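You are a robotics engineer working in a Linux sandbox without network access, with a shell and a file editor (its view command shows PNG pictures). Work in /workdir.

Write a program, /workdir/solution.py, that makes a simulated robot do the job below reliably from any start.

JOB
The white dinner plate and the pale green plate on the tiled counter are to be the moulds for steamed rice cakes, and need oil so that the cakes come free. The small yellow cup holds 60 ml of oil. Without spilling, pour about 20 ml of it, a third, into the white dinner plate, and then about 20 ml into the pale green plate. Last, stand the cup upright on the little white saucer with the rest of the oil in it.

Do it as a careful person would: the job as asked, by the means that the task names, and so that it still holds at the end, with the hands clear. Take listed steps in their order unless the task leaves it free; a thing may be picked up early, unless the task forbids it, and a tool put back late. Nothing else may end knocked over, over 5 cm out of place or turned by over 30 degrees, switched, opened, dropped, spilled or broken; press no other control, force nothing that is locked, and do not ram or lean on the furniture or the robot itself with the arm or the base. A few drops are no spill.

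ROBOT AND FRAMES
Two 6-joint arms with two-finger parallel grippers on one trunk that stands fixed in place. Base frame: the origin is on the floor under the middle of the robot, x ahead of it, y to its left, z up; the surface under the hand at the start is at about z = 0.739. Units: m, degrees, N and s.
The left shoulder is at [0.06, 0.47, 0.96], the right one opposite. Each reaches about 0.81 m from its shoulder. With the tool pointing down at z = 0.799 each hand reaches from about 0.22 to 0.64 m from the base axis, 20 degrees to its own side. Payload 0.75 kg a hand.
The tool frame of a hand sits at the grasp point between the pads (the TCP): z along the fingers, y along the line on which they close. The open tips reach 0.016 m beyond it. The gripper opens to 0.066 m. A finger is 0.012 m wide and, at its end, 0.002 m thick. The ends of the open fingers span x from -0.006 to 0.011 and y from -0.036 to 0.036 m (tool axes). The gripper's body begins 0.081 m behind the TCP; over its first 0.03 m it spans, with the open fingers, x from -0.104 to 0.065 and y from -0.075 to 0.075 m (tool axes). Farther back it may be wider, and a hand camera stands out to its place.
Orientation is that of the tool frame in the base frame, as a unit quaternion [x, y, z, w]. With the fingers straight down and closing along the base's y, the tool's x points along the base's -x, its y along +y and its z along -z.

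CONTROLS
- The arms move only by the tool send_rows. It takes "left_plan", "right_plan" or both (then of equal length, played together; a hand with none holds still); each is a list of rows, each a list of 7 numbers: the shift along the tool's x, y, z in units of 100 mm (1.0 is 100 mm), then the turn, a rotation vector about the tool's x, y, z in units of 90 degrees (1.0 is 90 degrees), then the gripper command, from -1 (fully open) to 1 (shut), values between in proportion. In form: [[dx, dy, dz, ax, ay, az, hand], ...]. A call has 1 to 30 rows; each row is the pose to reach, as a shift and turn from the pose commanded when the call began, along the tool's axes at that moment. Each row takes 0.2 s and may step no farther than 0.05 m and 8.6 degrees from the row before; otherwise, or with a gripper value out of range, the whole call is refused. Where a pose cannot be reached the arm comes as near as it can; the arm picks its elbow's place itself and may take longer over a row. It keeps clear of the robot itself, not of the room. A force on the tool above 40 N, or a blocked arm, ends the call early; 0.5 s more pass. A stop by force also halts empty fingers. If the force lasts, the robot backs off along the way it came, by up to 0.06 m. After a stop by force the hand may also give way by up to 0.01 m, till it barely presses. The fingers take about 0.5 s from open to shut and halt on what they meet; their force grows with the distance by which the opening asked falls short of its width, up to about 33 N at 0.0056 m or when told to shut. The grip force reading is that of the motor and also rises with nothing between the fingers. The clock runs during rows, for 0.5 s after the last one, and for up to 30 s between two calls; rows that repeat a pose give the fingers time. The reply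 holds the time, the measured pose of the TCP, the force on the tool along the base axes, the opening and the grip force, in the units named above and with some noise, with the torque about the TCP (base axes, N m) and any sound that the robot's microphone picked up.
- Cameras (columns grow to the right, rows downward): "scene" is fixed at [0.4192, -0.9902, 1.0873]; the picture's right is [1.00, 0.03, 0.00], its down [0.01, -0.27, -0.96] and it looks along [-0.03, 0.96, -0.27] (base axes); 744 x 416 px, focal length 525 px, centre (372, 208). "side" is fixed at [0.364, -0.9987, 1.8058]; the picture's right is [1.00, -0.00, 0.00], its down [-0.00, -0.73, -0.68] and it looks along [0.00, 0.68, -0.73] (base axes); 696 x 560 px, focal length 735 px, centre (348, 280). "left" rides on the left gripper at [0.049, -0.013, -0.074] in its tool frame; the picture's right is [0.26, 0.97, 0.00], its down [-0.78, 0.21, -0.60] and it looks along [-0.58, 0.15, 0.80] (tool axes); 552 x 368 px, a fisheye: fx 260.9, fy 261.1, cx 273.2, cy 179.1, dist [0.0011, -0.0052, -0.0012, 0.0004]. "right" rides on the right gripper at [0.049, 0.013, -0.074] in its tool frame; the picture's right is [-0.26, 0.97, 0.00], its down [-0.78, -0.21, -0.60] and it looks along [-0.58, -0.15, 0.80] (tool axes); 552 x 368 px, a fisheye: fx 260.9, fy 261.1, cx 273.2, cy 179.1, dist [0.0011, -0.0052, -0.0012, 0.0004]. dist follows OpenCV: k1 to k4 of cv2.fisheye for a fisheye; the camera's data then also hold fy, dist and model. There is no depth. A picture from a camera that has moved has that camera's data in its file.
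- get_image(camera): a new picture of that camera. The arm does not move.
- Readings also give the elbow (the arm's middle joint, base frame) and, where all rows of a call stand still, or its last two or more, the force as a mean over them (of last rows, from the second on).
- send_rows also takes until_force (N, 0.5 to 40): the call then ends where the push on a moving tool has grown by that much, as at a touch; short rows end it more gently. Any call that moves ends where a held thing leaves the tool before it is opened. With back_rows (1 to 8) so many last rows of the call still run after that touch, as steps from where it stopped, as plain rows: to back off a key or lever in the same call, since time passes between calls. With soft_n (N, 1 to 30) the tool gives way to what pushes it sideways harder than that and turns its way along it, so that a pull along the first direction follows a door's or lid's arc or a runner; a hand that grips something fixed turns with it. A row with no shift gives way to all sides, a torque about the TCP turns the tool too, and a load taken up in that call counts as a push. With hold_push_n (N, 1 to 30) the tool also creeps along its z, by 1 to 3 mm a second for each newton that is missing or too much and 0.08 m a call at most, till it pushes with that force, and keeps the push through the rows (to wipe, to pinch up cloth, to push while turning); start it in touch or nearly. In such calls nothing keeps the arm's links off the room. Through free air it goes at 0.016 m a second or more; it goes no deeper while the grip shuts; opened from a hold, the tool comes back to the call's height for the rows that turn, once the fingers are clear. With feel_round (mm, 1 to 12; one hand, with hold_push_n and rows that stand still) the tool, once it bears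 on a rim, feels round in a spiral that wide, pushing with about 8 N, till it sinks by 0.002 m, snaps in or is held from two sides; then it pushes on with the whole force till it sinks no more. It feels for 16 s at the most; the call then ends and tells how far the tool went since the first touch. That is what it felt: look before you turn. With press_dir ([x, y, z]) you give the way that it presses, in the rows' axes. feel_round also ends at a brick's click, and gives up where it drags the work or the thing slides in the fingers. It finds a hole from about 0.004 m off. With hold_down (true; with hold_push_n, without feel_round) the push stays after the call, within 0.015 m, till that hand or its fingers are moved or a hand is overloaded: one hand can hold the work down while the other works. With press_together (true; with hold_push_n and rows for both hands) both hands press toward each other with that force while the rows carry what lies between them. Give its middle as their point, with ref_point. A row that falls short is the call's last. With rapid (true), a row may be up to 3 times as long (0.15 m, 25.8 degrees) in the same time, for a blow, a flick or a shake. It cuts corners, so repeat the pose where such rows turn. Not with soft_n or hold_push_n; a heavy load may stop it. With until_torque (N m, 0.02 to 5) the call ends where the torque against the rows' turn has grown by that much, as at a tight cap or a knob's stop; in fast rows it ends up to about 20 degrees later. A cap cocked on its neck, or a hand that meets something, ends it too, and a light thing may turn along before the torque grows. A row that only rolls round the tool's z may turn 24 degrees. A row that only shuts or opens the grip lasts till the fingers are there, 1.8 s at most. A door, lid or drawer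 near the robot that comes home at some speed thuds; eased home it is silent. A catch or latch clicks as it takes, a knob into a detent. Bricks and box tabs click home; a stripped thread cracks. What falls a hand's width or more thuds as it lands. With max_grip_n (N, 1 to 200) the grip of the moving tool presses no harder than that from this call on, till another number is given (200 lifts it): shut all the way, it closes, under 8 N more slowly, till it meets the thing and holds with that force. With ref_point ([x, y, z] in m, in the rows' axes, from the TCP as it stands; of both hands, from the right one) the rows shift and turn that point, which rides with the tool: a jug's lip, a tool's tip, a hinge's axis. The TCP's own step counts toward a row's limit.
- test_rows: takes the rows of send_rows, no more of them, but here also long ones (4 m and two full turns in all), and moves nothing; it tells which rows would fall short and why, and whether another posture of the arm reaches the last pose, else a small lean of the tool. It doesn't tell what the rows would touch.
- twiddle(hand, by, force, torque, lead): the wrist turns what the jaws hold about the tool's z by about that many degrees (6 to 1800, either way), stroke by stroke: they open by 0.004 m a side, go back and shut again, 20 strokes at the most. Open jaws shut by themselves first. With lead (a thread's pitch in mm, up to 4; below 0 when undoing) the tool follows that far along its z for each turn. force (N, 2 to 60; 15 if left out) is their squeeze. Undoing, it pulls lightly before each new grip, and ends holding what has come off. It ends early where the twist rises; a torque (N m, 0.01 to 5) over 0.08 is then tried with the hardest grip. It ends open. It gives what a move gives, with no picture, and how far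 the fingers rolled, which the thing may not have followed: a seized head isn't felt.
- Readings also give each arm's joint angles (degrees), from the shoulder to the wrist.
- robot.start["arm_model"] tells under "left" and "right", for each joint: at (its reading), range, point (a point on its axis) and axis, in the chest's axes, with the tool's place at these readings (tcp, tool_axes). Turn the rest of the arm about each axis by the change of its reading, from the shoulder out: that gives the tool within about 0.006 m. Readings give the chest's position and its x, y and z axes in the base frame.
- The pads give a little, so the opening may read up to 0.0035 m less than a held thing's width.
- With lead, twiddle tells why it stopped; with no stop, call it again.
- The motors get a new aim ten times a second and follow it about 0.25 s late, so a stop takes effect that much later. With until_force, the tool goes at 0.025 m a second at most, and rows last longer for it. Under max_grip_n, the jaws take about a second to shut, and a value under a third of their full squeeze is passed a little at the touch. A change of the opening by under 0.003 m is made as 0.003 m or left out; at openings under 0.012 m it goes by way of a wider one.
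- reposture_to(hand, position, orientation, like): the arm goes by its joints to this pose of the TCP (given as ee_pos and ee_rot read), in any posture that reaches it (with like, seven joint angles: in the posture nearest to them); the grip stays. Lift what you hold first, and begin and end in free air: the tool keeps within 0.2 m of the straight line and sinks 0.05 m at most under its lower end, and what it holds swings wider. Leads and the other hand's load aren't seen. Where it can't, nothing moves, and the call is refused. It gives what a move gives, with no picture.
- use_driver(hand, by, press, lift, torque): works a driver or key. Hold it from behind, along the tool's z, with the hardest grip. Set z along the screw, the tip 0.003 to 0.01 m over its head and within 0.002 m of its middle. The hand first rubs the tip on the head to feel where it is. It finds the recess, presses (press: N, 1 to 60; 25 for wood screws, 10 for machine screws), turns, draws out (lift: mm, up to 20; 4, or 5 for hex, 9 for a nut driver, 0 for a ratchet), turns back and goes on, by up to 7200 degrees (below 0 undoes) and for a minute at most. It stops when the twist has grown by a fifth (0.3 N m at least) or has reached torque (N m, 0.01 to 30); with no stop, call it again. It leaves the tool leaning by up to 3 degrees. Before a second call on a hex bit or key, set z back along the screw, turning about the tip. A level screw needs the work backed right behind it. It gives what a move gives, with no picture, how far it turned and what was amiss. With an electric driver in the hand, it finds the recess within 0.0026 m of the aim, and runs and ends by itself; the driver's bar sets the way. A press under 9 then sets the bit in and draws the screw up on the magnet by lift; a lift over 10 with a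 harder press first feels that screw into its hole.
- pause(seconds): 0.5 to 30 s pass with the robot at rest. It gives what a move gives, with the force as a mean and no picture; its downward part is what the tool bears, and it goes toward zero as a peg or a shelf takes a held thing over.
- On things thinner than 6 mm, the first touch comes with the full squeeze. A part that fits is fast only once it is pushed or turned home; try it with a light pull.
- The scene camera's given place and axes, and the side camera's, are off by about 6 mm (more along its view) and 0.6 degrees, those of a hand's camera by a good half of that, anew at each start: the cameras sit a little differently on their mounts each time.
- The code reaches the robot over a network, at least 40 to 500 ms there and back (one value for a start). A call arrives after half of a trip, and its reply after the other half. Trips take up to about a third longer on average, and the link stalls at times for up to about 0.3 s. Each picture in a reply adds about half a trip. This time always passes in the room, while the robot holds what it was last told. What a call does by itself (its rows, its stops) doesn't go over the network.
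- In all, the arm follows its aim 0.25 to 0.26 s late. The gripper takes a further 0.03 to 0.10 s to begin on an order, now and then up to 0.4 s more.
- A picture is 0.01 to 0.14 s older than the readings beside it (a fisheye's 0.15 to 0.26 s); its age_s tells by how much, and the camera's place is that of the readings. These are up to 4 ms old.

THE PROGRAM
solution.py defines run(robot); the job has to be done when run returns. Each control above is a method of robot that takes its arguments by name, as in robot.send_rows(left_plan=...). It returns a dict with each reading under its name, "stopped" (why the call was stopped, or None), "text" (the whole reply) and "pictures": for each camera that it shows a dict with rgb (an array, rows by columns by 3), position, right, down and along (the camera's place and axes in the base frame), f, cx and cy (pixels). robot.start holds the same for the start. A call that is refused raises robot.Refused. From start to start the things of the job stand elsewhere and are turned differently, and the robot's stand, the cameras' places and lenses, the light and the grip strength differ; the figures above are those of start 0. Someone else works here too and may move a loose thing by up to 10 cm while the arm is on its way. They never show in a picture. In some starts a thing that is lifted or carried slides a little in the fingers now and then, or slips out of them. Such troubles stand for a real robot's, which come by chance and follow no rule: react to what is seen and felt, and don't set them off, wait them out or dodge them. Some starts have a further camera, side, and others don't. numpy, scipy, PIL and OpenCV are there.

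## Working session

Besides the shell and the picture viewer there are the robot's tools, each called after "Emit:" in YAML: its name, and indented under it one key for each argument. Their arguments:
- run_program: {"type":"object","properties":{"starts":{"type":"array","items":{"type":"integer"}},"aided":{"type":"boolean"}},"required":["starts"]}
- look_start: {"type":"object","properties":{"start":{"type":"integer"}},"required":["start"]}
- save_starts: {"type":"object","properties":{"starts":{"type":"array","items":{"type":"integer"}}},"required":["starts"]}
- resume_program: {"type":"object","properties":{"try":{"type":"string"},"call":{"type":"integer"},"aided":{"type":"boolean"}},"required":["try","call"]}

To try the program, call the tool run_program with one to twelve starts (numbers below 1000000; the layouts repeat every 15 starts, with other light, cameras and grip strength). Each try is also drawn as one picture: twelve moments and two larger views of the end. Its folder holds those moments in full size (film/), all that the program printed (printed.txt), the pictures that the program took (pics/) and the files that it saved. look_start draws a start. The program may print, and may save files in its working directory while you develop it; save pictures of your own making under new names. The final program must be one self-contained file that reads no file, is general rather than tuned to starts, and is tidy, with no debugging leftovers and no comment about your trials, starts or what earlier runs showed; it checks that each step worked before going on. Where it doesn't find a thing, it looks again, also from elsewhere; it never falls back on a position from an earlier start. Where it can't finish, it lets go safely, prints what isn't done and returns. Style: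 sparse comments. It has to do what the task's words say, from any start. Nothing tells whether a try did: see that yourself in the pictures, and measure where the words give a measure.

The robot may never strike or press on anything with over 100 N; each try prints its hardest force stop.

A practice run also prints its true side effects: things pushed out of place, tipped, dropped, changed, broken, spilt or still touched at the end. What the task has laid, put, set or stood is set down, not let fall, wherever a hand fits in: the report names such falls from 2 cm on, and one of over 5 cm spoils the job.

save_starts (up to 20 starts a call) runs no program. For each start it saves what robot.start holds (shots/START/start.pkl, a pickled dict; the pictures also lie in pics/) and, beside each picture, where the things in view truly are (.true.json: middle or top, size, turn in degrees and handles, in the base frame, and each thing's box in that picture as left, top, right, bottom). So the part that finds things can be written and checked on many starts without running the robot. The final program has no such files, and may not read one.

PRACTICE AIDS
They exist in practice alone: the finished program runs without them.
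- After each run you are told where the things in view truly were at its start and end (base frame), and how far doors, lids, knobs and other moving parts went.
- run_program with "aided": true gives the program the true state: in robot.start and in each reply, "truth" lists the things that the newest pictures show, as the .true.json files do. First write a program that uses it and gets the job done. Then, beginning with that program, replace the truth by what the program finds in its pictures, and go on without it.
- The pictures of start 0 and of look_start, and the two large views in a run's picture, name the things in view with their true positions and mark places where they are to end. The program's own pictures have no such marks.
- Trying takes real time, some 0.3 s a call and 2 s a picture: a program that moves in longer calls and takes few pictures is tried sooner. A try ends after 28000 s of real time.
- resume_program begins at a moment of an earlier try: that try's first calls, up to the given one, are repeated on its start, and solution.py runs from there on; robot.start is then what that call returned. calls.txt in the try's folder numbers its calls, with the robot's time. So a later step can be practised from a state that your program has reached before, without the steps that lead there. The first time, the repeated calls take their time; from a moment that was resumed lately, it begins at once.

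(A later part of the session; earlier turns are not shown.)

```bash
cd /workdir && sed -n 1,480p solution.py
```

```text
"""Pour a third of the oil into each of two plates and stand the cup on the saucer."""
import cv2
import numpy as np
from scipy import ndimage
from scipy.signal import fftconvolve
from scipy.spatial.transform import Rotation

DEG = np.pi / 180
UP = np.array([0.0, 0.0, 1.0])
COUNTER = 0.739
FULL_ML = 60.0
PORTION_ML = 20.0

# Rim radius and rim height of the dishes.
DISHES = {"dinner plate": (0.096, 0.0205), "green plate": (0.080, 0.0225), "saucer": (0.045, 0.0215)}
PLATES = ("dinner plate", "green plate")
DISH_FLOOR = 0.008

# The cup's frame sits in the middle of its rim, z up. Profiles are (radius, z).
CUP_HEIGHT = 0.055
RIM = np.array([[25.5, -1.5], [23.4, 0.0], [21.4, -1.25]]) / 1000
FOOT = np.array([[24.0, 4.0], [23.0, 1.2], [20.5, 0.0]]) / 1000
TAPER = 0.03
INNER_DEPTH = 0.050
LIP_BEAD = 0.0017
HANDLE = np.array([[30, -11], [36, -11], [42, -11], [48, -12], [53, -15], [57, -20], [58.5, -26],
                   [57, -32], [53, -37], [48, -40], [42, -41], [36, -41], [30, -41]]) / 1000

# Points of the hand, in the tool frame.
PINCH = np.array([0.004, 0.0, 0.010])
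FINGERTIP = np.array([0.0087, 0.0336, 0.016])
HOUSING = np.array([-0.104, 0.0, -0.081])

# Pinched just above its centre of mass and carried just over the dishes' rims, a cup that slides down
# stays upright and meets the counter before its rim leaves the fingers.
GRASP_DEPTH = 0.028
CARRY = 0.028
# The grip asks for just the opening that gives the full force, so the fingers never snap shut on the cup's rim.
OPEN, FIRM = -1.0, -0.25
LEAST_WIDTH = 0.045


def heading(angle):
    angle = np.asarray(angle, float)
    return np.stack([np.cos(angle), np.sin(angle), np.zeros_like(angle)], -1)


def bearing(vector):
    return np.arctan2(vector[1], vector[0])


def wrap(angle):
    return (angle + np.pi) % (2 * np.pi) - np.pi


def unit(vectors):
    return vectors / np.maximum(np.linalg.norm(vectors, axis=-1, keepdims=True), 1e-12)


def turn(rotvec):
    return cv2.Rodrigues(np.asarray(rotvec, float))[0]


def rotvec_of(matrix):
    return Rotation.from_matrix(matrix).as_rotvec()


def swing(start, end):
    """The least rotation that takes one unit vector to another."""
    axis = np.cross(start, end)
    return turn(unit(axis) * np.arctan2(np.linalg.norm(axis), start @ end))


def angle_between(a, b):
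    return np.arctan2(np.linalg.norm(np.cross(a, b)), a @ b)


def twist(start, end, axis):
    return np.arctan2(np.sum(np.cross(start, end) * axis, -1), np.sum(start * end, -1))


def flat(vector):
    return np.array([vector[0], vector[1], 0.0])


class View:
    """A white-balanced picture with its camera."""

    def __init__(self, picture, gain=None):
        self.position = np.array(picture["position"], float)
        u, _, vt = np.linalg.svd(np.column_stack([picture["right"], picture["down"], picture["along"]]))
        self.axes = u @ vt
        self.focal = np.array([picture["f"], picture.get("fy", picture["f"])], float)
        self.middle = np.array([picture["cx"], picture["cy"]], float)
        self.dist = np.array(picture["dist"]) if picture.get("model") == "fisheye" else None
        raw = np.asarray(picture["rgb"], np.float32)[..., :3]
        self.gain = self.white_gain(raw) if gain is None else gain
        self.rgb = cv2.GaussianBlur(raw * self.gain, (0, 0), 0.6)
        red, green, blue = np.moveaxis(self.rgb, -1, 0)
        self.grey = (red + green + blue) / 3
        self.white = float(np.percentile(self.grey, 88))
        self.logs = np.log(self.rgb + 0.1 * self.white)
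        strength = (np.minimum(red, green) - blue - 0.5 * np.abs(red - 1.08 * green)) / (self.grey + 0.15 * self.white)
        self.yellow = np.clip((cv2.GaussianBlur(strength, (0, 0), 0.7) - 0.27) / 0.2, 0, 1)
        self.held = None

    def white_gain(self, raw):
        x, y = np.meshgrid(np.arange(0.35, 0.75, 0.01), np.arange(-0.45, 0.45, 0.01))
        uv = self.project(np.dstack([x, y, np.full_like(x, COUNTER)]))
        colours = self.sample(raw, uv)[self.inside(uv, raw.shape)]
        if len(colours) < 50:
            colours = raw.reshape(-1, 3)
        level = colours.mean(1)
        bright = colours[level >= 0.7 * np.percentile(level, 90)] + 1
        return 1 / np.median(bright / bright.mean(1, keepdims=True), 0).astype(np.float32)

    def bend(self, angle):
        square, k = angle * angle, self.dist
        return 1 + square * (k[0] + square * (k[1] + square * (k[2] + square * k[3])))

    def project(self, points):
        local = (points - self.position) @ self.axes
        if self.dist is None:
            return local[..., :2] / np.maximum(local[..., 2:], 1e-3) * self.focal + self.middle
        radius = np.maximum(np.hypot(local[..., 0], local[..., 1]), 1e-12)
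        angle = np.arctan2(radius, local[..., 2])
        return local[..., :2] * (angle * self.bend(angle) / radius)[..., None] * self.focal + self.middle

    def inside(self, uv, shape=None):
        rows, columns = (shape or self.grey.shape)[:2]
        ok = (uv[..., 0] > 2) & (uv[..., 0] < columns - 3) & (uv[..., 1] > 2) & (uv[..., 1] < rows - 3)
        if self.dist is not None:
            ok &= np.linalg.norm(uv - self.middle, axis=-1) < 0.48 * columns
        return ok

    @staticmethod
    def sample(image, uv):
        grid = np.clip(uv, -1e4, 1e4).astype(np.float32)
        if grid.ndim == 2:
            return cv2.remap(image, grid[None], None, cv2.INTER_LINEAR)[0]
        return cv2.remap(image, grid, None, cv2.INTER_LINEAR)

    def shows(self, uv, mask):
        return (self.sample(mask, uv) > 0.5) & self.inside(uv)

    def plan(self, centre, half, step, height):
        """Points of a level grid, and their pixels."""
        x, y = np.meshgrid(np.arange(-half[0], half[0], step) + centre[0],
                           np.arange(-half[1], half[1], step) + centre[1], indexing="ij")
        points = np.dstack([x, y, np.full_like(x, height)])
        return points, self.project(points)

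    def rescaled(self, point, factor):
        """Where a thing is that looks so many times its size when taken to be at this point."""
        return self.position + (point - self.position) / factor


def posed(pose, change):
    """A (middle, axis) pose after a shift and a tilt."""
    frame = swing(UP, pose[1])
    return pose[0] + change[:3], unit(frame @ np.array([change[3], change[4], 1.0]))


def fit_outline(view, pose, outline, edge_strength, windows, spread, least, change=np.zeros(5)):
    """Slide a round thing's outline onto the picture's edges.

    outline(pose) gives points and their outward directions; spread is how far the pose may be off.
    Returns the change of pose, the covariance of its shift and, for each point, whether it is seen,
    its edge's distance and its strength.
    """
    for window in windows:
        points, outward = outline(posed(pose, change))
        uv = view.project(points)
        ray = unit(points - view.position)
        along = unit(view.project(points + 1e-4 * np.cross(ray, outward)) - uv)
        normal = np.column_stack([along[:, 1], -along[:, 0]])
        normal *= np.sign(np.sum(normal * (view.project(points + 1e-4 * outward) - uv), 1))[:, None]
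        offsets = np.arange(-window - 1.5, window + 1.51, 0.25)
        strength, seen = edge_strength(uv[:, None] + normal[:, None] * offsets[None, :, None], along)
        peak = (strength >= np.roll(strength, 1, 1)) & (strength >= np.roll(strength, -1, 1))
        strength = strength * peak * (np.abs(offsets) <= window)
        best = np.argmax(strength * np.exp(-0.5 * (offsets / (window + 0.5)) ** 2), 1)
        height = strength[np.arange(len(best)), best] * seen
        weight = 2 * np.clip(height / least - 0.5, 0, 1)
        edge = uv + normal * offsets[best][:, None]

        def misfit(trial):
            return np.sum((view.project(outline(posed(pose, trial))[0]) - edge) * normal, 1)

        error = -offsets[best]
        slope = np.column_stack([(misfit(change + nudge) - error) / 1e-5 for nudge in np.eye(5) * 1e-5])
        step = np.zeros(5)
        for _ in range(6):
            trust = weight / (1 + ((error + slope @ step) / max(0.5, 0.3 * window)) ** 2)
            known = slope.T @ (slope * trust[:, None])
            step = -np.linalg.solve(known + np.diag(spread ** -2.0), slope.T @ (trust * error) + change / spread ** 2)
        change = change + step
    # Neighbouring edge points err alike, so they count as only a few.
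    cover = np.linalg.inv(known * 3 / len(points) + np.diag((3 * spread) ** -2.0))[:3, :3]
    return change, cover, seen, np.where(weight > 0.8, np.abs(misfit(change)), np.inf), height


def ring(pose, count):
    """Outward unit vectors round a pose's axis."""
    return heading(np.arange(count) * 2 * np.pi / count) @ swing(UP, pose[1]).T


def silhouette(view, pose, profile, count, sign=1):
    """Points on the outer (or inner) edge of a round thing as this camera sees it, and their outward directions."""
    outward = ring(pose, count)
    middle, axis = pose
    across = unit(np.cross(np.cross(axis, outward), middle + profile[1, 0] * outward - view.position))
    across *= sign * np.sign(np.sum(across * outward, 1))[:, None]
    corners = profile[np.argmax(np.column_stack([np.sum(across * outward, 1), across @ axis]) @ profile.T, 1)]
    return middle + corners[:, :1] * outward + corners[:, 1:] * axis, across


def cup_mask(view, pose):
    """The part of the picture that the cup's body covers."""
    body = np.concatenate([pose[0] + 0.0265 * ring(pose, 36) - depth * pose[1] for depth in (0, CUP_HEIGHT)])
    hull = cv2.convexHull(np.int32(np.clip(view.project(body), -2000, 2000)))
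    return cv2.fillConvexPoly(np.zeros(view.grey.shape, np.float32), hull, 1)


def peaks(score, count, gap):
    top = (score == ndimage.maximum_filter(score, size=(len(score), gap, gap), mode="nearest")) & (score > 0)
    spots = np.argwhere(top)
    return [tuple(s) for s in spots[np.argsort(-score[top])[:count]]]


def clear_of_hand(view):
    """Where neither a dark hand nor the cup is in the way."""
    if not hasattr(view, "clear"):
        dark = cv2.morphologyEx(np.uint8(view.grey < 0.3 * view.white), cv2.MORPH_OPEN, np.ones((7, 7)))
        blocked = np.float32(dark | (view.yellow > 0.3))
        if view.held is not None:
            blocked = np.maximum(blocked, cup_mask(view, view.held))
        view.clear = 1 - cv2.dilate(blocked, np.ones((7, 7)))
    return view.clear


def dish_layers(view, name):
    """The dish's tint and the brightness; at its rim one of them falls, also where a shadow lies."""
    tint = (-0.5, 0.9, -0.4) if name == "green plate" else (0.6, 0.4, -1.0)
    return view.logs @ np.float32([tint, (0.04, 0.04, 0.04)]).T


def dish_colour(view, name):
    """Which pixels have the colour of this dish."""
    red, green, blue = np.moveaxis(cv2.GaussianBlur(view.logs, (0, 0), 1.5), -1, 0)
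    low, high = (0.025, 0.11) if name == "green plate" else (-0.055, 0.015)
    return np.float32((low < green - red) & (green - red < high) & (np.abs(green - blue - 0.05) < 0.042))


def dish_candidates(view, name, centre, half, count):
    """Places that have the dish's colour and an edge round them at its radius."""
    radius, height = DISHES[name]
    step = 0.002 if radius < 0.06 else 0.003
    points, uv = view.plan(centre, np.asarray(half) + 1.15 * radius, step, COUNTER + height)
    plan = cv2.GaussianBlur(view.sample(cv2.GaussianBlur(dish_layers(view, name), (0, 0), 0.9), uv), (0, 0), 0.8)
    seen = cv2.erode(np.float32(view.shows(uv, clear_of_hand(view))), np.ones((3, 3)))
    fall = -(cv2.Sobel(plan, -1, 0, 1) + 1j * cv2.Sobel(plan, -1, 1, 0)) / 8
    power = np.abs(fall) / (np.abs(fall) + 0.004) * seen[..., None] * (1, 0.6)
    turns = [np.sum(power * np.exp(1j * n * np.angle(fall)), -1) for n in (1, 2, 3)]
    span = np.arange(-int(1.2 * radius / step), int(1.2 * radius / step) + 1) * step
    offset = -(span[:, None] + 1j * span[None, :])

    def mean(image, mask, least=0.25):
        return fftconvolve(image, mask / np.abs(mask).sum(), "same").real / np.maximum(
            fftconvolve(seen, np.abs(mask) / np.abs(mask).sum(), "same"), least)

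    match = mean(view.sample(dish_colour(view, name), uv) * seen, np.abs(np.abs(offset) / radius - 0.75) < 0.12, 0.1)
    factors = np.arange(0.88, 1.13, step / radius)
    bands = [np.exp(-0.5 * ((np.abs(offset) - factor * radius) / (0.7 * step)) ** 2) for factor in factors]
    scores = np.array([sum(share * mean(turns[n], band * np.exp(-1j * (n + 1) * np.angle(offset)), 0.5)
                           for n, share in enumerate((1, 2, 1))) for band in bands])
    near = np.all(np.abs(points[..., :2] - centre[:2]) <= half, -1) & (match > 0.4)
    return [view.rescaled(points[i, j], factors[k])
            for k, i, j in peaks(scores * match * near, count, int(0.3 * radius / step) | 1)]


def fit_dish(view, name, middle):
    """Fit a dish's outline; gives the middle of its rim and how well its outline and colour match."""
    radius, height = DISHES[name]
    layers, clear = dish_layers(view, name), clear_of_hand(view)
    profile = np.array([[radius, 0], [0.99 * radius, -0.002], [0.55 * radius, -height]])

    def edge_strength(uv, along):
        across = sum(view.sample(layers, uv + along[:, None] * s) for s in (-3, -1.5, 0, 1.5, 3)) / 5
        tint, light = (-4 * ndimage.gaussian_filter1d(across[..., n], blur, 1, order=1, mode="nearest")
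                       for n, blur in enumerate((4, 2.5)))
        return np.maximum(tint, 0) + np.maximum(light, -0.2 * light), np.mean(view.shows(uv, clear), 1) > 0.8

    wide = np.clip(0.005 * view.focal[0] / np.linalg.norm(middle - view.position), 3, 8)
    spread = np.array([0.01, 0.01, 0.01, 1.0 * DEG, 1.0 * DEG])
    change, cover, seen, error, _ = fit_outline(view, (middle, UP), lambda pose: silhouette(view, pose, profile, 120),
                                                edge_strength, (wide, wide, 0.6 * wide, 2.5, 2.5), spread, 0.004)
    pose = posed((middle, UP), change)
    uv = view.project(np.concatenate([pose[0] + share * radius * ring(pose, 60) for share in (0.7, 0.8, 0.9)]))
    shown = view.shows(uv, clear)
    return {"middle": pose[0], "cover": cover, "seen": seen.mean(),
            "fits": np.sum(seen & (error < 1.2)) / max(seen.sum(), 1),
            "colour": view.sample(dish_colour(view, name), uv) @ shown / max(shown.sum(), 10),
            "slant": angle_between(view.position - pose[0], UP)}


def is_dish(dish, expected):
    """Whether a fit is a dish; less of it need be seen where one is expected."""
    least = {"seen": 0.55, "fits": 0.85, "colour": 0.6}
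    if expected:
        least = {"seen": 0.1, "fits": np.interp(dish["seen"], (0.1, 0.3), (0.97, 0.72)), "colour": 0.5}
    return all(dish[key] > value for key, value in least.items()) and dish["slant"] < 64 * DEG


def yellow_places(view):
    """Rough places of the cup's rim, from the yellow patches over the counter that are about its size."""
    labels = ndimage.label(cv2.morphologyEx(np.uint8(view.yellow > 0.6), cv2.MORPH_CLOSE, np.ones((3, 3))))[0]
    points, uv = view.plan((0.5, 0.0), (0.26, 0.55), 0.003, COUNTER + 0.6 * CUP_HEIGHT)
    shown = view.sample(np.float32(labels), np.round(uv)) * view.inside(uv)
    found = []
    for label in np.unique(shown)[1:]:
        place = points[shown == label].mean(0)
        size = np.sum(labels == label) * (np.linalg.norm(place - view.position) / view.focal[0] / 0.055) ** 2
        if 0.2 < size < 2.5:
            found.append((size, place + 0.4 * CUP_HEIGHT * UP))
    return [place for _, place in sorted(found, key=lambda item: -item[0])]


def cup_layers(view):
    """Brightness and yellowness, both free of the exposure."""
    return view.logs @ np.float32([[1 / 3, 1 / 3, 1 / 3], [0.75, 0.75, -1.5]]).T


def cup_outline(view, pose):
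    """Points on the rim's outer and inner edge, the foot and the two sides, and their outward directions."""
    middle, axis = pose
    eye = np.cross(np.cross(axis, view.position - middle), axis)
    share = min(RIM[0, 0] / np.linalg.norm(eye), 1)
    sides = np.repeat(share * unit(eye) + np.outer((1, -1), np.cross(axis, unit(eye))) * np.sqrt(1 - share ** 2), 12, 0)
    depths = np.tile(np.linspace(0.003, 0.046, 12), 2)[:, None]
    parts = [silhouette(view, pose, RIM, 60, 1), silhouette(view, pose, RIM, 60, -1),
             silhouette(view, (middle - CUP_HEIGHT * axis, axis), FOOT, 60),
             (middle - depths * axis + (RIM[0, 0] - TAPER * (depths + RIM[0, 1])) * sides, sides)]
    return tuple(map(np.concatenate, zip(*parts)))


def edge_kinds(view, pose):
    """What each point of the outline is: the rim against the room, the body, the near lip, or a faint edge."""
    nearness = ring(pose, 60) @ (view.position - pose[0])
    near = nearness > RIM[0, 0]
    return np.concatenate([np.where(near, "faint", "rim"), np.where(nearness > 0.1 * nearness.max(), "lip", "faint"),
                           np.where(near, "body", "hidden"), np.full(24, "body" if near.any() else "hidden")])


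def fit_cup(view, pose):
    """Fit the cup's outline from a near guess; gives its middle, its axis and how well they fit."""
    kinds, layers = edge_kinds(view, pose), cup_layers(view)
    rim, lip, body = ((kinds == kind)[:, None] for kind in ("rim", "lip", "body"))
    inner = (np.arange(len(kinds)) // 60 == 1)[:, None]
    pixels = 0.001 * view.focal[0] / np.linalg.norm(pose[0] - view.position)
    spread = np.array([0.01, 0.01, 0.01, 3 * DEG, 3 * DEG])

    def fit(change, used, windows):
        def edge_strength(uv, along):
            profile = sum(view.sample(layers, uv + along[:, None] * s) for s in (-1, 0, 1)) / 3
            light, yellow = np.moveaxis(-ndimage.gaussian_filter1d(profile, 2, 1, order=1, mode="nearest") * 4, -1, 0)
            strength = np.hypot(np.where(inner, np.maximum(light, 0), light),
                                np.maximum(yellow, 0) * np.where(rim | lip | body, 1, 0.3)) ** 0.7
            within, beyond = (ndimage.shift(profile[..., 1], (0, by), order=0, mode="nearest") for by in (7, -9))
            strength *= np.where(rim | body, np.clip((0.95 - beyond) / 0.35, 0, 1), 1)
            strength *= np.where(rim, np.clip((within - beyond) / 0.3, 0, 1), 1)
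            return strength, np.all(view.inside(uv), 1) & used

        return fit_outline(view, pose, lambda p: cup_outline(view, p), edge_strength, windows, spread, 0.06, change)

    clear = (rim | lip | body)[:, 0]
    rough = fit(np.zeros(5), clear, (2 + 2 * pixels, 2 + pixels, 2 + 0.5 * pixels, 2))[0]
    change, cover, seen, error, height = fit(rough, kinds != "hidden", (2, 1.5, 1.25))
    middle, axis = posed(pose, change)
    good = error < 0.6 + 0.15 * pixels
    return {"middle": middle, "axis": axis, "cover": cover, "seen": np.mean(seen[clear]),
            "fits": np.sum(good & clear) / max(np.sum(seen & clear), 1),
            "score": np.sum(np.sqrt(height) * np.exp(-(error / (0.5 + 0.1 * pixels)) ** 2))}


def is_cup(cup):
    return cup is not None and cup["seen"] > 0.6 and cup["fits"] > 0.5


def track_cup(view, poses, reach):
    """Find the cup within reach of one of these poses."""
    distance = np.linalg.norm(poses[0][0] - view.position)
    step = max(reach / 8, 0.0012)
    blur = max(0.55 * step * view.focal[0] / distance, 1.0)
    light, yellow = np.moveaxis(cup_layers(view), -1, 0)
    layers = cv2.GaussianBlur(np.dstack([np.clip(yellow, 0, 1), 0.5 * yellow + light]), (0, 0), blur)
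    span = np.arange(-reach, reach + 1e-6, step)
    shifts = np.stack(np.meshgrid(span[::2], span, span, indexing="ij"), -1)
    shifts = shifts[..., ::-1] @ swing(UP, unit(poses[0][0] - view.position)).T
    guesses = []
    for pose in poses:
        kinds = edge_kinds(view, pose)
        used = np.flatnonzero(np.isin(kinds, ("rim", "lip", "body")))[::2]
        points, outward = (part[used] for part in cup_outline(view, pose))
        moved, gap = points + shifts.reshape(-1, 1, 3), outward * blur * distance / view.focal[0]
        inner, outer = view.project(moved - gap), view.project(moved + gap)
        fall = np.tanh((view.sample(layers, inner) - view.sample(layers, outer)) / 0.4)
        score = np.sum(np.where(kinds[used] == "lip", fall[..., 1], fall[..., 0]) * view.inside(outer), 1)
        score = score.reshape(shifts.shape[:3])
        guesses += [(score[spot], (pose[0] + shifts[spot], pose[1])) for spot in peaks(score, 3, 3)]
    found = [fit_cup(view, pose) for _, pose in sorted(guesses, key=lambda guess: -guess[0])[:3]]
    return max(found, key=lambda cup: cup["score"], default=None)


def oil_depth(view, pose):
    """Fit a nearly level plane to the oil's edge on the far wall; gives its depth under the rim, or None."""
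    middle, axis = pose
    far = unit(np.cross(np.cross(axis, middle - view.position), axis))
    side = np.cross(axis, far)
    angles = np.arange(-100, 100.1, 2) * DEG
    outward = np.cos(angles)[:, None] * far + np.sin(angles)[:, None] * side
    step = 0.0002
    depths = np.arange(0.0015, 0.047, step)
    wall = middle + outward[:, None] * (RIM[2, 0] - TAPER * depths[:, None]) - depths[:, None] * axis
    ray = view.position - wall
    passing = wall + ray * ((depths - 0.0008) / (ray @ axis))[..., None] - middle
    visible = np.linalg.norm(np.cross(passing, axis), axis=-1) < RIM[2, 0] - np.minimum(0.001, 0.1 * depths)
    visible &= -np.sum(unit(ray) * outward[:, None], -1) > 0.2
    # The oil's edge is less yellow and less red than the wall, also where a film of oil clings to it.
    layers = view.sample(view.logs @ np.float32([[0.45, 0.45, -0.9], [2.5, -1.0, 0.0]]).T, view.project(wall))
    fall = -ndimage.gaussian_filter(layers, (1, 2.5, 0), (0, 1, 0), mode="nearest")
    fall = np.linalg.norm(np.maximum(fall, 0), axis=-1)
    fall = np.sqrt(np.clip(fall / 0.04, 0, 1.5)) * visible * (fall == ndimage.maximum_filter1d(fall, 7, 1))
    yellow = layers[..., 0] / max(np.percentile(layers[:, 4, 0], 75), 0.1)
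    above = np.mean(np.cumsum(yellow, 1), 0) / np.arange(1, len(depths) + 1)
    below = ndimage.shift(yellow, (0, -6), order=0, mode="nearest")
    fall *= np.clip(5 * above - 2, 0, 1) * np.clip(4 - 5 * below, 0, 1)

    basis = np.column_stack([np.ones_like(angles), np.cos(angles), np.sin(angles)])
    level = np.array([0.0, far[2], side[2]]) * RIM[2, 0]
    slants = level[1:] + np.stack(np.meshgrid(*[np.arange(-0.003, 0.0031, 0.0004)] * 2), -1).reshape(-1, 2)
    rows = np.arange(len(depths))[:, None, None] + np.int32(np.round(slants @ basis[:, 1:].T / step))
    ridges = np.pad(ndimage.gaussian_filter1d(fall, 1.5, 1), ((0, 0), (1, 1)))
    votes = ridges[np.arange(len(angles)), np.clip(rows + 1, 0, len(depths) + 1)].sum(-1)
    row, slant = np.unravel_index(votes.argmax(), votes.shape)
    plane = np.array([depths[row], *slants[slant]])
    prior = np.diag([0.0, 20.0, 3.0])
    for window in (0.0006, 0.0005, 0.0004):
        near = fall * np.exp(-0.5 * ((depths - (basis @ plane)[:, None]) / window) ** 2)
        weight, edge = np.minimum(near.max(1), 1) ** 2, depths[near.argmax(1)]
        if weight.sum() < 15:
            return None
        plane = np.linalg.solve(basis.T @ (basis * weight[:, None]) + prior, basis.T @ (weight * edge) + prior @ level)
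    return plane[0]


def handle_votes(view, cup):
    """For each 3 degrees of bearing, how well a handle on that side agrees with the picture."""
    pose = cup["middle"], cup["axis"]
    outward = ring(pose, 120)
    free = (1 - cup_mask(view, pose)) * ((view.grey > 0.3 * view.white) | (view.yellow > 0.3))
    uv = view.project(pose[0] + outward[:, None] * HANDLE[:, :1] + HANDLE[:, 1:] * pose[1])
    votes = np.sum((view.sample(view.yellow, uv) - 0.4) * view.sample(free, uv) * view.inside(uv), 1)
    return ndimage.gaussian_filter1d(votes, 1.5, mode="wrap"), outward


class Linkage:
    """An arm's geometry. Joints: waist, shoulder, elbow, forearm roll, wrist bend, wrist roll."""

    def __init__(self, model, chest):
        point = np.array(model["point"], float)
        self.shoulder = point[1] + chest
        self.upper = np.linalg.norm(point[3] - point[1])
        self.fore = np.linalg.norm(point[5] - point[3])
        self.hand = np.linalg.norm(model["tcp"] - point[5])

    def joints(self, position, axes):
        """Joint angles for one tool pose or many; a pose too far away gives a straight elbow."""
        z = axes[..., 2]
        wrist = position - self.hand * z - self.shoulder
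```

```bash
cd /workdir && sed -n 480,960p solution.py
```

```text
        wrist = position - self.hand * z - self.shoulder
        reach = np.linalg.norm(wrist, axis=-1)
        waist = np.arctan2(wrist[..., 1], wrist[..., 0])
        straightness = (reach ** 2 - self.upper ** 2 - self.fore ** 2) / (2 * self.upper * self.fore)
        elbow = np.arccos(np.clip(straightness, -1, 1))
        shoulder = (np.arcsin(wrist[..., 2] / reach)
                    + np.arctan2(self.fore * np.sin(elbow), self.upper + self.fore * np.cos(elbow)))
        slope = (shoulder - elbow)[..., None]
        forearm = heading(waist) * np.cos(slope) + UP * np.sin(slope)
        level = heading(waist + np.pi / 2)
        hinge = unit(np.cross(forearm, z))
        return np.stack([waist, shoulder, elbow, twist(level, hinge, forearm),
                         np.arccos(np.clip(np.sum(forearm * z, -1), -1, 1)), twist(hinge, axes[..., 1], z)], -1)

    def chain(self, q):
        """The tool's position and axes, and each joint's place and axis."""
        out, level = heading(q[0]), heading(q[0] + np.pi / 2)
        elbow = self.shoulder + self.upper * (out * np.cos(q[1]) + UP * np.sin(q[1]))
        forearm = out * np.cos(q[1] - q[2]) + UP * np.sin(q[1] - q[2])
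        wrist = elbow + self.fore * forearm
        hinge = turn(forearm * q[3]) @ level
        z = turn(hinge * q[4]) @ forearm
        y = turn(z * q[5]) @ hinge
        return (wrist + self.hand * z, np.column_stack([np.cross(y, z), y, z]),
                np.array([self.shoulder, self.shoulder, elbow, wrist, wrist, wrist]),
                np.array([UP, -level, level, forearm, hinge, z]))

    def pose(self, q):
        return self.chain(q)[:2]


LIMITS = np.array([[-170, 170], [12, 160], [22, 155], [-165, 165], [14, 120], [-165, 165]]) * DEG
EASE = np.array([10, 10, 25, 30, 16, 30]) * DEG
ROW_TIME = 0.2
# How far each joint trails its command when it moves backward and forward.
LAG = np.array([[-0.15, -0.5, -0.4, -0.3, -0.4, -0.2], [0.15, 1.25, 0.4, 0.3, 0.2, 0.2]]) * DEG


class Unfinished(Exception):
    """The job cannot be carried on."""


class Upset(Exception):
    """A step went wrong and has to be begun again."""


def hold_at(lean):
    """The cup's pose in the tool frame for a grasp that leans toward the camera's side."""
    axis = np.array([-np.sin(lean), 0.0, -np.cos(lean)])
    return PINCH + (GRASP_DEPTH - 0.007 * abs(axis[0])) * axis, axis


def stance(hold, place, facing, tilt=0.0):
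    """Tool poses with the held cup's rim at place, the tool's x along facing, and the cup tipped away from it."""
    middle, axis = hold
    side = unit(np.cross(axis, [1.0, 0.0, 0.0]))
    tilt = np.asarray(tilt)[..., None]
    top, level = np.broadcast_arrays(UP * np.cos(tilt) - heading(facing) * np.sin(tilt), heading(facing + np.pi / 2))
    axes = np.stack([np.cross(level, top), level, top], -1) @ np.array([np.cross(side, axis), side, axis])
    return place - axes @ middle, axes


def backed_off(pose, height):
    """A pose drawn back along the fingers till it is so much higher."""
    position, axes = pose
    return position + axes[:, 2] * height / min(axes[2, 2], -0.7), axes


def ramp(seconds, ease):
    """Shares of a way for each row, with a gentle start and end."""
    total = seconds + ease if seconds > ease else 2 * np.sqrt(seconds * ease)
    count = max(int(np.ceil(total / ROW_TIME)), 2)
    time = (np.arange(count) + 0.5) * ROW_TIME
    speed = np.minimum(np.minimum(time, time[::-1]), ease)
    return np.cumsum(speed) / speed.sum()


class Arm:
    """One arm with its camera. Its poses are corrected by errors: six joint offsets, the camera's shift and turn."""

    def __init__(self, robot, side, errors):
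        self.robot, self.side, self.errors = robot, side, errors
        self.linkage = Linkage(robot.start["arm_model"][side], np.array(robot.start["chest position"]))
        self.read(robot.start)
        self.snug_width = self.width
        self.command = self.q.copy()
        self.grip = OPEN
        self.hold = self.offset = None
        self.parked = False
        self.learnt_lag = np.zeros((2, 6))
        view = View(robot.start["pictures"][side])
        position, axes = self.linkage.pose(self.q)
        self.gain = view.gain
        self.mount = axes.T @ (view.position - position), axes.T @ view.axes

    def read(self, reply):
        axes = Rotation.from_quat(reply[self.side + "_ee_rot"]).as_matrix()
        self.q = self.linkage.joints(np.array(reply[self.side + "_ee_pos"]), axes)
        self.width = reply[self.side + "_grip_width"]

    def pose(self):
        return self.linkage.pose(self.q + self.errors[:6])

    def facing(self):
        return bearing(self.pose()[1][:, 1]) + np.pi / 2

    def joints(self, position, axes):
        return self.linkage.joints(position, axes) - self.errors[:6]

    def look(self, picture=None):
        view = View(picture or self.robot.get_image(camera=self.side)["pictures"][self.side], self.gain)
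        axes = view.axes @ self.mount[1].T
        view.arm, view.q = self, self.linkage.joints(view.position - axes @ self.mount[0], axes)
        self.aim(view)
        return view

    def aim(self, view):
        """Set a view's camera by the errors as now known."""
        view.tool = position, axes = self.linkage.pose(view.q + self.errors[:6])
        view.position = position + axes @ (self.mount[0] + self.errors[6:9])
        view.axes = axes @ turn(self.errors[9:12]) @ self.mount[1]
        if self.hold is not None:
            view.held = position + axes @ self.hold[0], axes @ self.hold[1]

    def strain(self, position, axes):
        """A cost that grows near the joints' limits and is infinite beyond them."""
        q = self.joints(position, axes)
        room = np.minimum(q - LIMITS[:, 0], LIMITS[:, 1] - q) / EASE
        return np.where(room.min(-1) > 0, np.sum(np.clip(1 - room, 0, 1) ** 2, -1), np.inf)

    def effort(self, hold, place, facing):
        """The strain of standing the cup at a place and lifting it there."""
        return np.maximum(*(self.strain(*stance(hold, place + rise * UP, facing)) for rise in (0, CARRY)))

    def inward(self, place):
        return bearing(place - self.linkage.shoulder) + np.pi

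    def within_reach(self, position, axes):
        wrist = position - self.linkage.hand * axes[:, 2] - self.linkage.shoulder
        most = np.sqrt((self.linkage.upper + self.linkage.fore - 0.004) ** 2 - wrist[2] ** 2)
        return position - unit(flat(wrist)) * max(np.linalg.norm(wrist[:2]) - most, 0), axes

    def send(self, path, **options):
        """Play joint commands as rows."""
        position, axes = self.linkage.pose(self.command)
        rows = []
        for q in path:
            goal = self.linkage.pose(q)
            rows.append([*(axes.T @ (goal[0] - position) * 10), *(rotvec_of(axes.T @ goal[1]) * 2 / np.pi), self.grip])
        reply = self.robot.send_rows(**{self.side + "_plan": np.array(rows).tolist()}, **options)
        self.read(reply)
        self.command = path[-1]
        trouble = reply["stopped"] or next((key for key in reply if "out of reach" in key), None)
        if trouble:
            self.command = self.q.copy()
        self.check_hold()
        if trouble:
            raise Upset(f"the {self.side} arm was stopped ({trouble})")

    def check_hold(self):
        if self.hold is not None and self.width < LEAST_WIDTH:
            self.hold = None
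            raise Upset("the cup slipped out of the fingers")

    def felt_slide(self):
        """How far the cup seems to have slid, going by its width, which changes along it."""
        return min(abs(self.width - self.snug_width) / (2 * TAPER), 0.025)

    def wait(self, seconds):
        self.read(self.robot.pause(seconds=seconds))
        self.check_hold()

    def lag(self, q):
        """The shoulder trails more when it lifts a long reach or the cup."""
        reach = self.linkage.upper * np.cos(q[1]) + self.linkage.fore * np.cos(q[1] - q[2])
        lag = LAG + self.learnt_lag
        lag[1, 1] += (3.3 * (reach - 0.5) + 1.5 * reach * (self.hold is not None)) * DEG
        return lag

    def relax(self):
        """Stop pressing on what the hand has met."""
        self.send(np.linspace(self.command, self.q + LAG.mean(0), 3)[1:])

    def follow(self, poses, learn=True):
        """Go through poses, leading each joint by its lag."""
        path = np.array([self.joints(*self.within_reach(*pose)) for pose in poses])
        lead, last, commands = self.command - self.q, self.q, [self.command]
        run = np.zeros(6)
        for q in path:
            step = np.where(np.abs(q - last) > 0.3 * DEG / len(path), q - last, 0)
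            run = np.where(run * step < 0, step, run + step)
            wanted = np.select([run < 0, run > 0], self.lag(q), lead)
            lead, last = lead + np.clip(wanted - lead, -1.0 * DEG, 1.0 * DEG), q
            commands += self.steps(commands[-1], q + lead)
        for first in range(1, len(commands), 30):
            self.send(commands[first:first + 30])
        if learn:
            # A miss beyond what friction explains means that the arm's aim is not where it was thought to be.
            if np.linalg.norm(self.linkage.pose(self.q)[0] - self.linkage.pose(path[-1])[0]) > 0.013:
                self.command = self.q + lead
            change = np.clip(self.command - self.q - self.lag(self.q), -0.6 * DEG, 0.6 * DEG)
            self.learnt_lag += 0.5 * change * np.array([run < -0.4 * DEG, run > 0.4 * DEG])

    def steps(self, start, end):
        """Joint commands from start to end, none of them too far for one row."""
        (here, axes), (there, goal) = self.linkage.pose(start), self.linkage.pose(end)
        size = max(np.linalg.norm(there - here) / 0.048, np.linalg.norm(rotvec_of(axes.T @ goal)) / (8.4 * DEG),
                   np.abs(end - start).max() / (14 * DEG))
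        return list(np.linspace(start, end, int(size) + 2)[1:])

    def route(self, start, end, pivot):
        """A way between two poses on which the pivot goes straight and the wrist does not wind up."""
        points = [position + axes @ pivot for position, axes in (start, end)]
        facings = [self.inward(position) + wrap(bearing(axes[:, 1]) + np.pi / 2 - self.inward(position))
                   for position, axes in (start, end)]
        first, last = (turn(-facing * UP) @ pose[1] for facing, pose in zip(facings, (start, end)))
        tip = rotvec_of(first.T @ last)

        def pose(share):
            axes = turn(np.interp(share, (0, 1), facings) * UP) @ first @ turn(share * tip)
            return points[0] + share * (points[1] - points[0]) - axes @ pivot, axes

        return pose, np.hypot(facings[1] - facings[0], np.linalg.norm(tip))

    def stages(self, start, end, stride):
        pose, angle = self.route(start, end, self.hold[0])
        count = int(max(np.linalg.norm(end[0] - start[0]) / stride, angle / (45 * DEG))) + 1
        return [pose((stage + 1) / count) for stage in range(count)]

    def move(self, goal, speed=None, spin=38 * DEG, learn=True):
        self.parked = False
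        loaded = self.hold is not None
        speed = speed or (0.11 if loaded else 0.2)
        ease = 0.8 if loaded else 0.5
        start = self.pose()
        pose, angle = self.route(start, goal, self.hold[0] if loaded else np.zeros(3))
        seconds = max(np.linalg.norm(goal[0] - start[0]) / speed, angle / spin)
        legs = int(seconds / (28 * ROW_TIME - ease)) + 1
        for leg in range(legs):
            self.follow([pose((leg + share) / legs) for share in ramp(seconds / legs, ease)], learn)

    def creep(self, goal):
        """Go the last millimetres along the fingers, giving the soft joints time to come to rest."""
        for _ in range(4):
            position, axes = self.pose()
            short = (goal - position) @ axes[:, 2]
            if short < 0.001:
                break
            position, axes = self.linkage.pose(self.command)
            self.send([self.linkage.joints(position + 0.85 * short * axes[:, 2], axes)] * 6)

    def set_grip(self, grip, **options):
        self.grip = grip
        self.send([self.command] * 3, **options)


ARM_SPREAD = np.array([1.2 * DEG, 1.2 * DEG, 1.5 * DEG, 2.5 * DEG, 2.5 * DEG, 2.5 * DEG, 0.0025, 0.002, 0.003,
                       0.35 * DEG, 0.35 * DEG, 0.35 * DEG])
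ARM_DRIFT = np.array([0.05, 0.08, 0.08, 0.15, 0.15, 0.15, 0, 0, 0, 0, 0, 0]) * DEG
THINGS = [*DISHES, "cup"]


class Chart:
    """A Kalman filter over the errors of both arms and the places of the things."""

    def __init__(self):
        self.state = np.zeros(24 + 2 * len(THINGS))
        self.cover = np.diag(np.concatenate([ARM_SPREAD, ARM_SPREAD, np.ones(2 * len(THINGS))]) ** 2)
        self.slots = {"left": np.arange(12), "right": np.arange(12, 24)}
        self.slots.update({name: 24 + 2 * number + np.arange(2) for number, name in enumerate(THINGS)})
        self.heights = {name: COUNTER + height for name, (_, height) in DISHES.items()}
        self.heights["cup"] = COUNTER + CUP_HEIGHT
        self.known = set()

    def errors(self, side):
        return self.state[self.slots[side][0]:][:12]

    def place(self, name):
        return np.append(self.state[self.slots[name]], self.heights[name])

    def put(self, name, place):
        slot = self.slots[name]
        self.state[slot] = place[:2]
        self.cover[slot] = self.cover[:, slot] = 0
        self.cover[slot, slot] = 0.1 ** 2
        self.known.add(name)

    def drift(self, side):
        self.cover[self.slots[side], self.slots[side]] += ARM_DRIFT ** 2

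    def slope(self, view, point):
        """How a point seen in this view moves with the state."""
        _, axes, places, hinges = view.arm.linkage.chain(view.q + view.arm.errors[:6])
        slope = np.zeros((3, len(self.state)))
        slope[:, self.slots[view.arm.side]] = np.vstack(
            [np.cross(hinges, point - places), axes.T, np.cross(axes.T, point - view.position)]).T
        return slope

    def update(self, view, slope, error, noise, gate=3.5):
        spread = np.linalg.inv(slope @ self.cover @ slope.T + noise)
        if error @ spread @ error > gate ** 2:
            return False
        gain = self.cover @ slope.T @ spread
        self.state -= gain @ error
        self.cover -= gain @ slope @ self.cover
        view.arm.aim(view)
        return True

    def enter_point(self, view, name, point, cover):
        """Take in a thing seen at point, with that covariance. Gives the point as then corrected."""
        ray = point - view.position
        local = ray @ view.axes
        noise = cover + np.eye(3) * (0.002 ** 2 + 0.006 ** 2 * (ray @ ray)) + 0.01 ** 2 * np.outer(ray, ray)
        slope = self.slope(view, point)
        slope[[0, 1], self.slots[name]] = -1
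        if abs(point[2] - self.heights[name]) > 0.005 + 3 * np.sqrt((slope @ self.cover @ slope.T + noise)[2, 2]):
            return None
        if name not in self.known or not self.update(view, slope, point - self.place(name), noise):
            self.put(name, point)
            self.update(view, slope, point - self.place(name), noise)
        return view.position + view.axes @ local

    def enter_up(self, view, up, doubt):
        slope = self.slope(view, view.position + up) - self.slope(view, view.position)
        return self.update(view, slope[:2], up[:2], np.eye(2) * doubt ** 2)

    def enter_fingertips(self, view):
        """Correct the camera's mount by the open fingertips; tells whether both were seen."""
        tips = [view.tool[0] + view.tool[1] @ (FINGERTIP * (1, sign, 1)) for sign in (-1, 1)]
        seen = [find_fingertip(view, tip, view.tool[1] @ (1, -sign, 1)) for tip, sign in zip(tips, (-1, 1))]
        if any(point is None for point in seen):
            return False
        across = [swing(UP, unit(tip - view.position)).T[:2] for tip in tips]
        slope = np.vstack([rows @ self.slope(view, tip) for rows, tip in zip(across, tips)])
        slope[:, self.slots[view.arm.side][:6]] = 0
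        error = np.concatenate([rows @ (point - tip) for rows, point, tip in zip(across, seen, tips)])
        return self.update(view, slope, error, np.eye(4) * 0.0005 ** 2)


def find_fingertip(view, tip, way):
    """The dark corner near tip that points that way."""
    ray = unit(tip - view.position)
    way = unit(way - (way @ ray) * ray)
    span = np.arange(-0.009, 0.009, 0.0002)
    points = tip + span[:, None, None] * way + span[None, :, None] * np.cross(ray, way)
    labels = ndimage.label(view.sample(view.grey, view.project(points)) < 0.42 * view.white)[0]
    rows, columns = np.nonzero(labels == np.argmax(np.bincount(labels[0], minlength=2)[1:]) + 1)
    if len(rows) < 100 or rows.max() > len(span) - 6:
        return None
    end, wedge = rows >= rows.max() - 2, rows == rows.max() - 8
    if np.ptp(columns[end]) > 11 or not 10 < wedge.sum() < 26:
        return None
    return points[rows[end], columns[end]].mean(0)


def counter_front(views):
    """The x at which the bare counter most often ends toward the robot."""
    votes = np.linspace(0, 1, 43)
    for view in views:
        points, uv = view.plan((0.34, 0), (0.12, 0.25), 0.004, COUNTER)
        red, green, blue = np.moveaxis(view.sample(view.logs, uv), -1, 0)
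        bare = (view.sample(view.grey, uv) > 0.5 * view.white) & (np.hypot(green - red, green - blue) < 0.07)
        inland = ndimage.minimum_filter1d(bare, 9, 0, origin=-4)
        ends = inland & (np.cumsum(inland, 0) == 1) & np.roll(view.inside(uv), 2, 0)
        votes = votes + ends[2:45].sum(1)
    return points[2 + ndimage.gaussian_filter1d(np.float32(votes), 2.5).argmax(), 0, 0]


def oil_under(depth, tilt=0.0):
    """Millilitres in the cup under a surface that crosses its axis this far below the rim."""
    depths = (np.arange(200) + 0.5) * INNER_DEPTH / 200
    radii = RIM[2, 0] - TAPER * depths
    cut = np.clip((depth - depths) / max(np.tan(tilt), 0.02) / radii, -1, 1)
    return 1e6 * INNER_DEPTH * np.mean(radii ** 2 * (np.arccos(cut) - cut * np.sqrt(1 - cut ** 2)))


def tilt_leaving(millilitres):
    """The tilt at which the cup keeps so much."""
    tilts = np.arange(5, 80) * DEG
    kept = np.array([oil_under(RIM[1, 0] * np.tan(tilt) - LIP_BEAD / np.cos(tilt), tilt) for tilt in tilts])
    return np.interp(-millilitres, -kept, tilts)


def pouring(hold, plate, facing, tilt):
    """Tool poses with the cup's lip and foot over the plate's middle, as low as the cup and the hand allow."""
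    lip = plate - 0.012 * heading(facing) + (CUP_HEIGHT * np.cos(tilt) + 0.008) * UP
    position, axes = stance(hold, lip + RIM[0, 0] * (heading(facing) * np.cos(tilt) + UP * np.sin(tilt)), facing, tilt)
    lowest = (position + axes @ HOUSING)[..., 2:]
    return position + np.maximum(plate[2] + 0.012 - lowest, 0) * UP, axes


FACINGS = np.arange(-180, 180, 10) * DEG
LEANS = np.array([-25, -18, -12, -6, 0, 4, 8, 12, 16, 20, 24, 28, 32, 36, 40, 45]) * DEG
OFFSETS = np.array([-55, -50, -45, -35, -20, 0, 20, 35, 45, 50, 55, 130, 140, 155, 180, 205, 220, 230]) * DEG
# Places of the right hand from which to look: position, bearing of the view, lean. The first is its rest.
LOOKOUTS = [((0.38, -0.37, 1.04), 80, -10), ((0.34, -0.22, 1.00), 55, -10), ((0.33, -0.12, 1.00), 0, 0),
            ((0.44, -0.05, 1.00), 85, -10), ((0.32, -0.22, 0.98), -15, 5)]


def lean_of(hold):
    return np.arctan2(-hold[1][0], -hold[1][2])


def depth_of(hold):
    return (hold[0] - PINCH) @ hold[1]


def is_shallow(hold):
    return depth_of(hold) < 0.6 * GRASP_DEPTH


def has_shifted(before, after):
    return depth_of(before) - depth_of(after) > 0.004 or angle_between(before[1], after[1]) > 9 * DEG


def slipped(hold, angle, slide):
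    """A hold after the cup has slid out and pivoted between the pads."""
    pivot = turn((0, angle, 0))
    return PINCH + pivot @ (hold[0] - slide * hold[1] - PINCH), pivot @ hold[1]


def use_cost(lean, offsets, goal):
    """How ill a hold suits its use; offsets are those of the handle from the tool's x."""
    if goal not in PLATES:
        return 0.5 * (lean / (30 * DEG)) ** 2
    barred = (np.abs(wrap(offsets)) > 137 * DEG) | (not -14 * DEG < lean < 16 * DEG)
    return np.where(barred, np.inf, 0.3 * ((lean - 3 * DEG) / (10 * DEG)) ** 2)


def grasp_cost(lean, offsets, goal):
    """A pinch close beside the handle is best: the cup is then balanced on it and stays upright if it slides."""
    behind = np.cos(offsets) < 0
    askew = np.abs(wrap(offsets + np.pi * behind))
    widest = np.where(behind, 51, 56) * DEG - 0.6 * np.maximum(np.where(behind, -lean, lean), 0)
    imbalance = np.minimum((5.5 - askew / (10 * DEG)) ** 2, 5) * (0.1 if goal == "saucer" else 1)
    return np.where(askew < widest, imbalance, np.inf) + use_cost(lean, offsets, goal)


class Job:
    """The steps of the job, and what is known of the things and the oil."""

    def __init__(self, robot):
        self.robot = robot
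        self.chart = Chart()
        self.arms = [Arm(robot, side, self.chart.errors(side)) for side in ("right", "left")]
        self.unchecked_mounts = set(self.arms)
        self.overviews = []
        self.handle = None
        self.oil = self.share = self.last_tip = None
        self.poured = dict.fromkeys(PLATES, 0.0)
        self.tilt_error = dict.fromkeys(self.arms, 1.5 * DEG)

    def holder(self):
        return next((arm for arm in self.arms if arm.hold is not None), None)

    def look(self, arm, picture=None):
        view = arm.look(picture)
        self.chart.drift(arm.side)
        if arm in self.unchecked_mounts and arm.grip == OPEN and self.chart.enter_fingertips(view):
            self.unchecked_mounts.remove(arm)
        return view

    def sight_dish(self, view, name):
        """Find a dish, near its last place if it has one; gives the middle of its rim."""
        known, place = name in self.chart.known, self.chart.place(name)
        regions = [(place, (0.025, 0.025), 2), (place, (0.14, 0.14), 2)] if known else [((0.5, 0), (0.22, 0.44), 4)]
        guesses = [middle for region in regions for middle in dish_candidates(view, name, *region)] + [place] * known
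        fits = [fit_dish(view, name, middle) for middle in guesses]
        for dish in sorted(fits, key=lambda dish: -dish["seen"] * dish["fits"] ** 4):
            if is_dish(dish, known and np.linalg.norm(dish["middle"] - place) < 0.035):
                middle = self.chart.enter_point(view, name, dish["middle"], dish["cover"])
                if middle is not None:
                    return middle
        return None

    def sight_cup(self, view):
        """Find the cup where it stands, and its handle; gives the middle of its rim."""
        guesses = yellow_places(view)[:2]
        if "cup" in self.chart.known and np.linalg.norm(self.chart.place("cup") - view.position) < 0.25:
            guesses.insert(0, self.chart.place("cup"))
        for guess in guesses:
```

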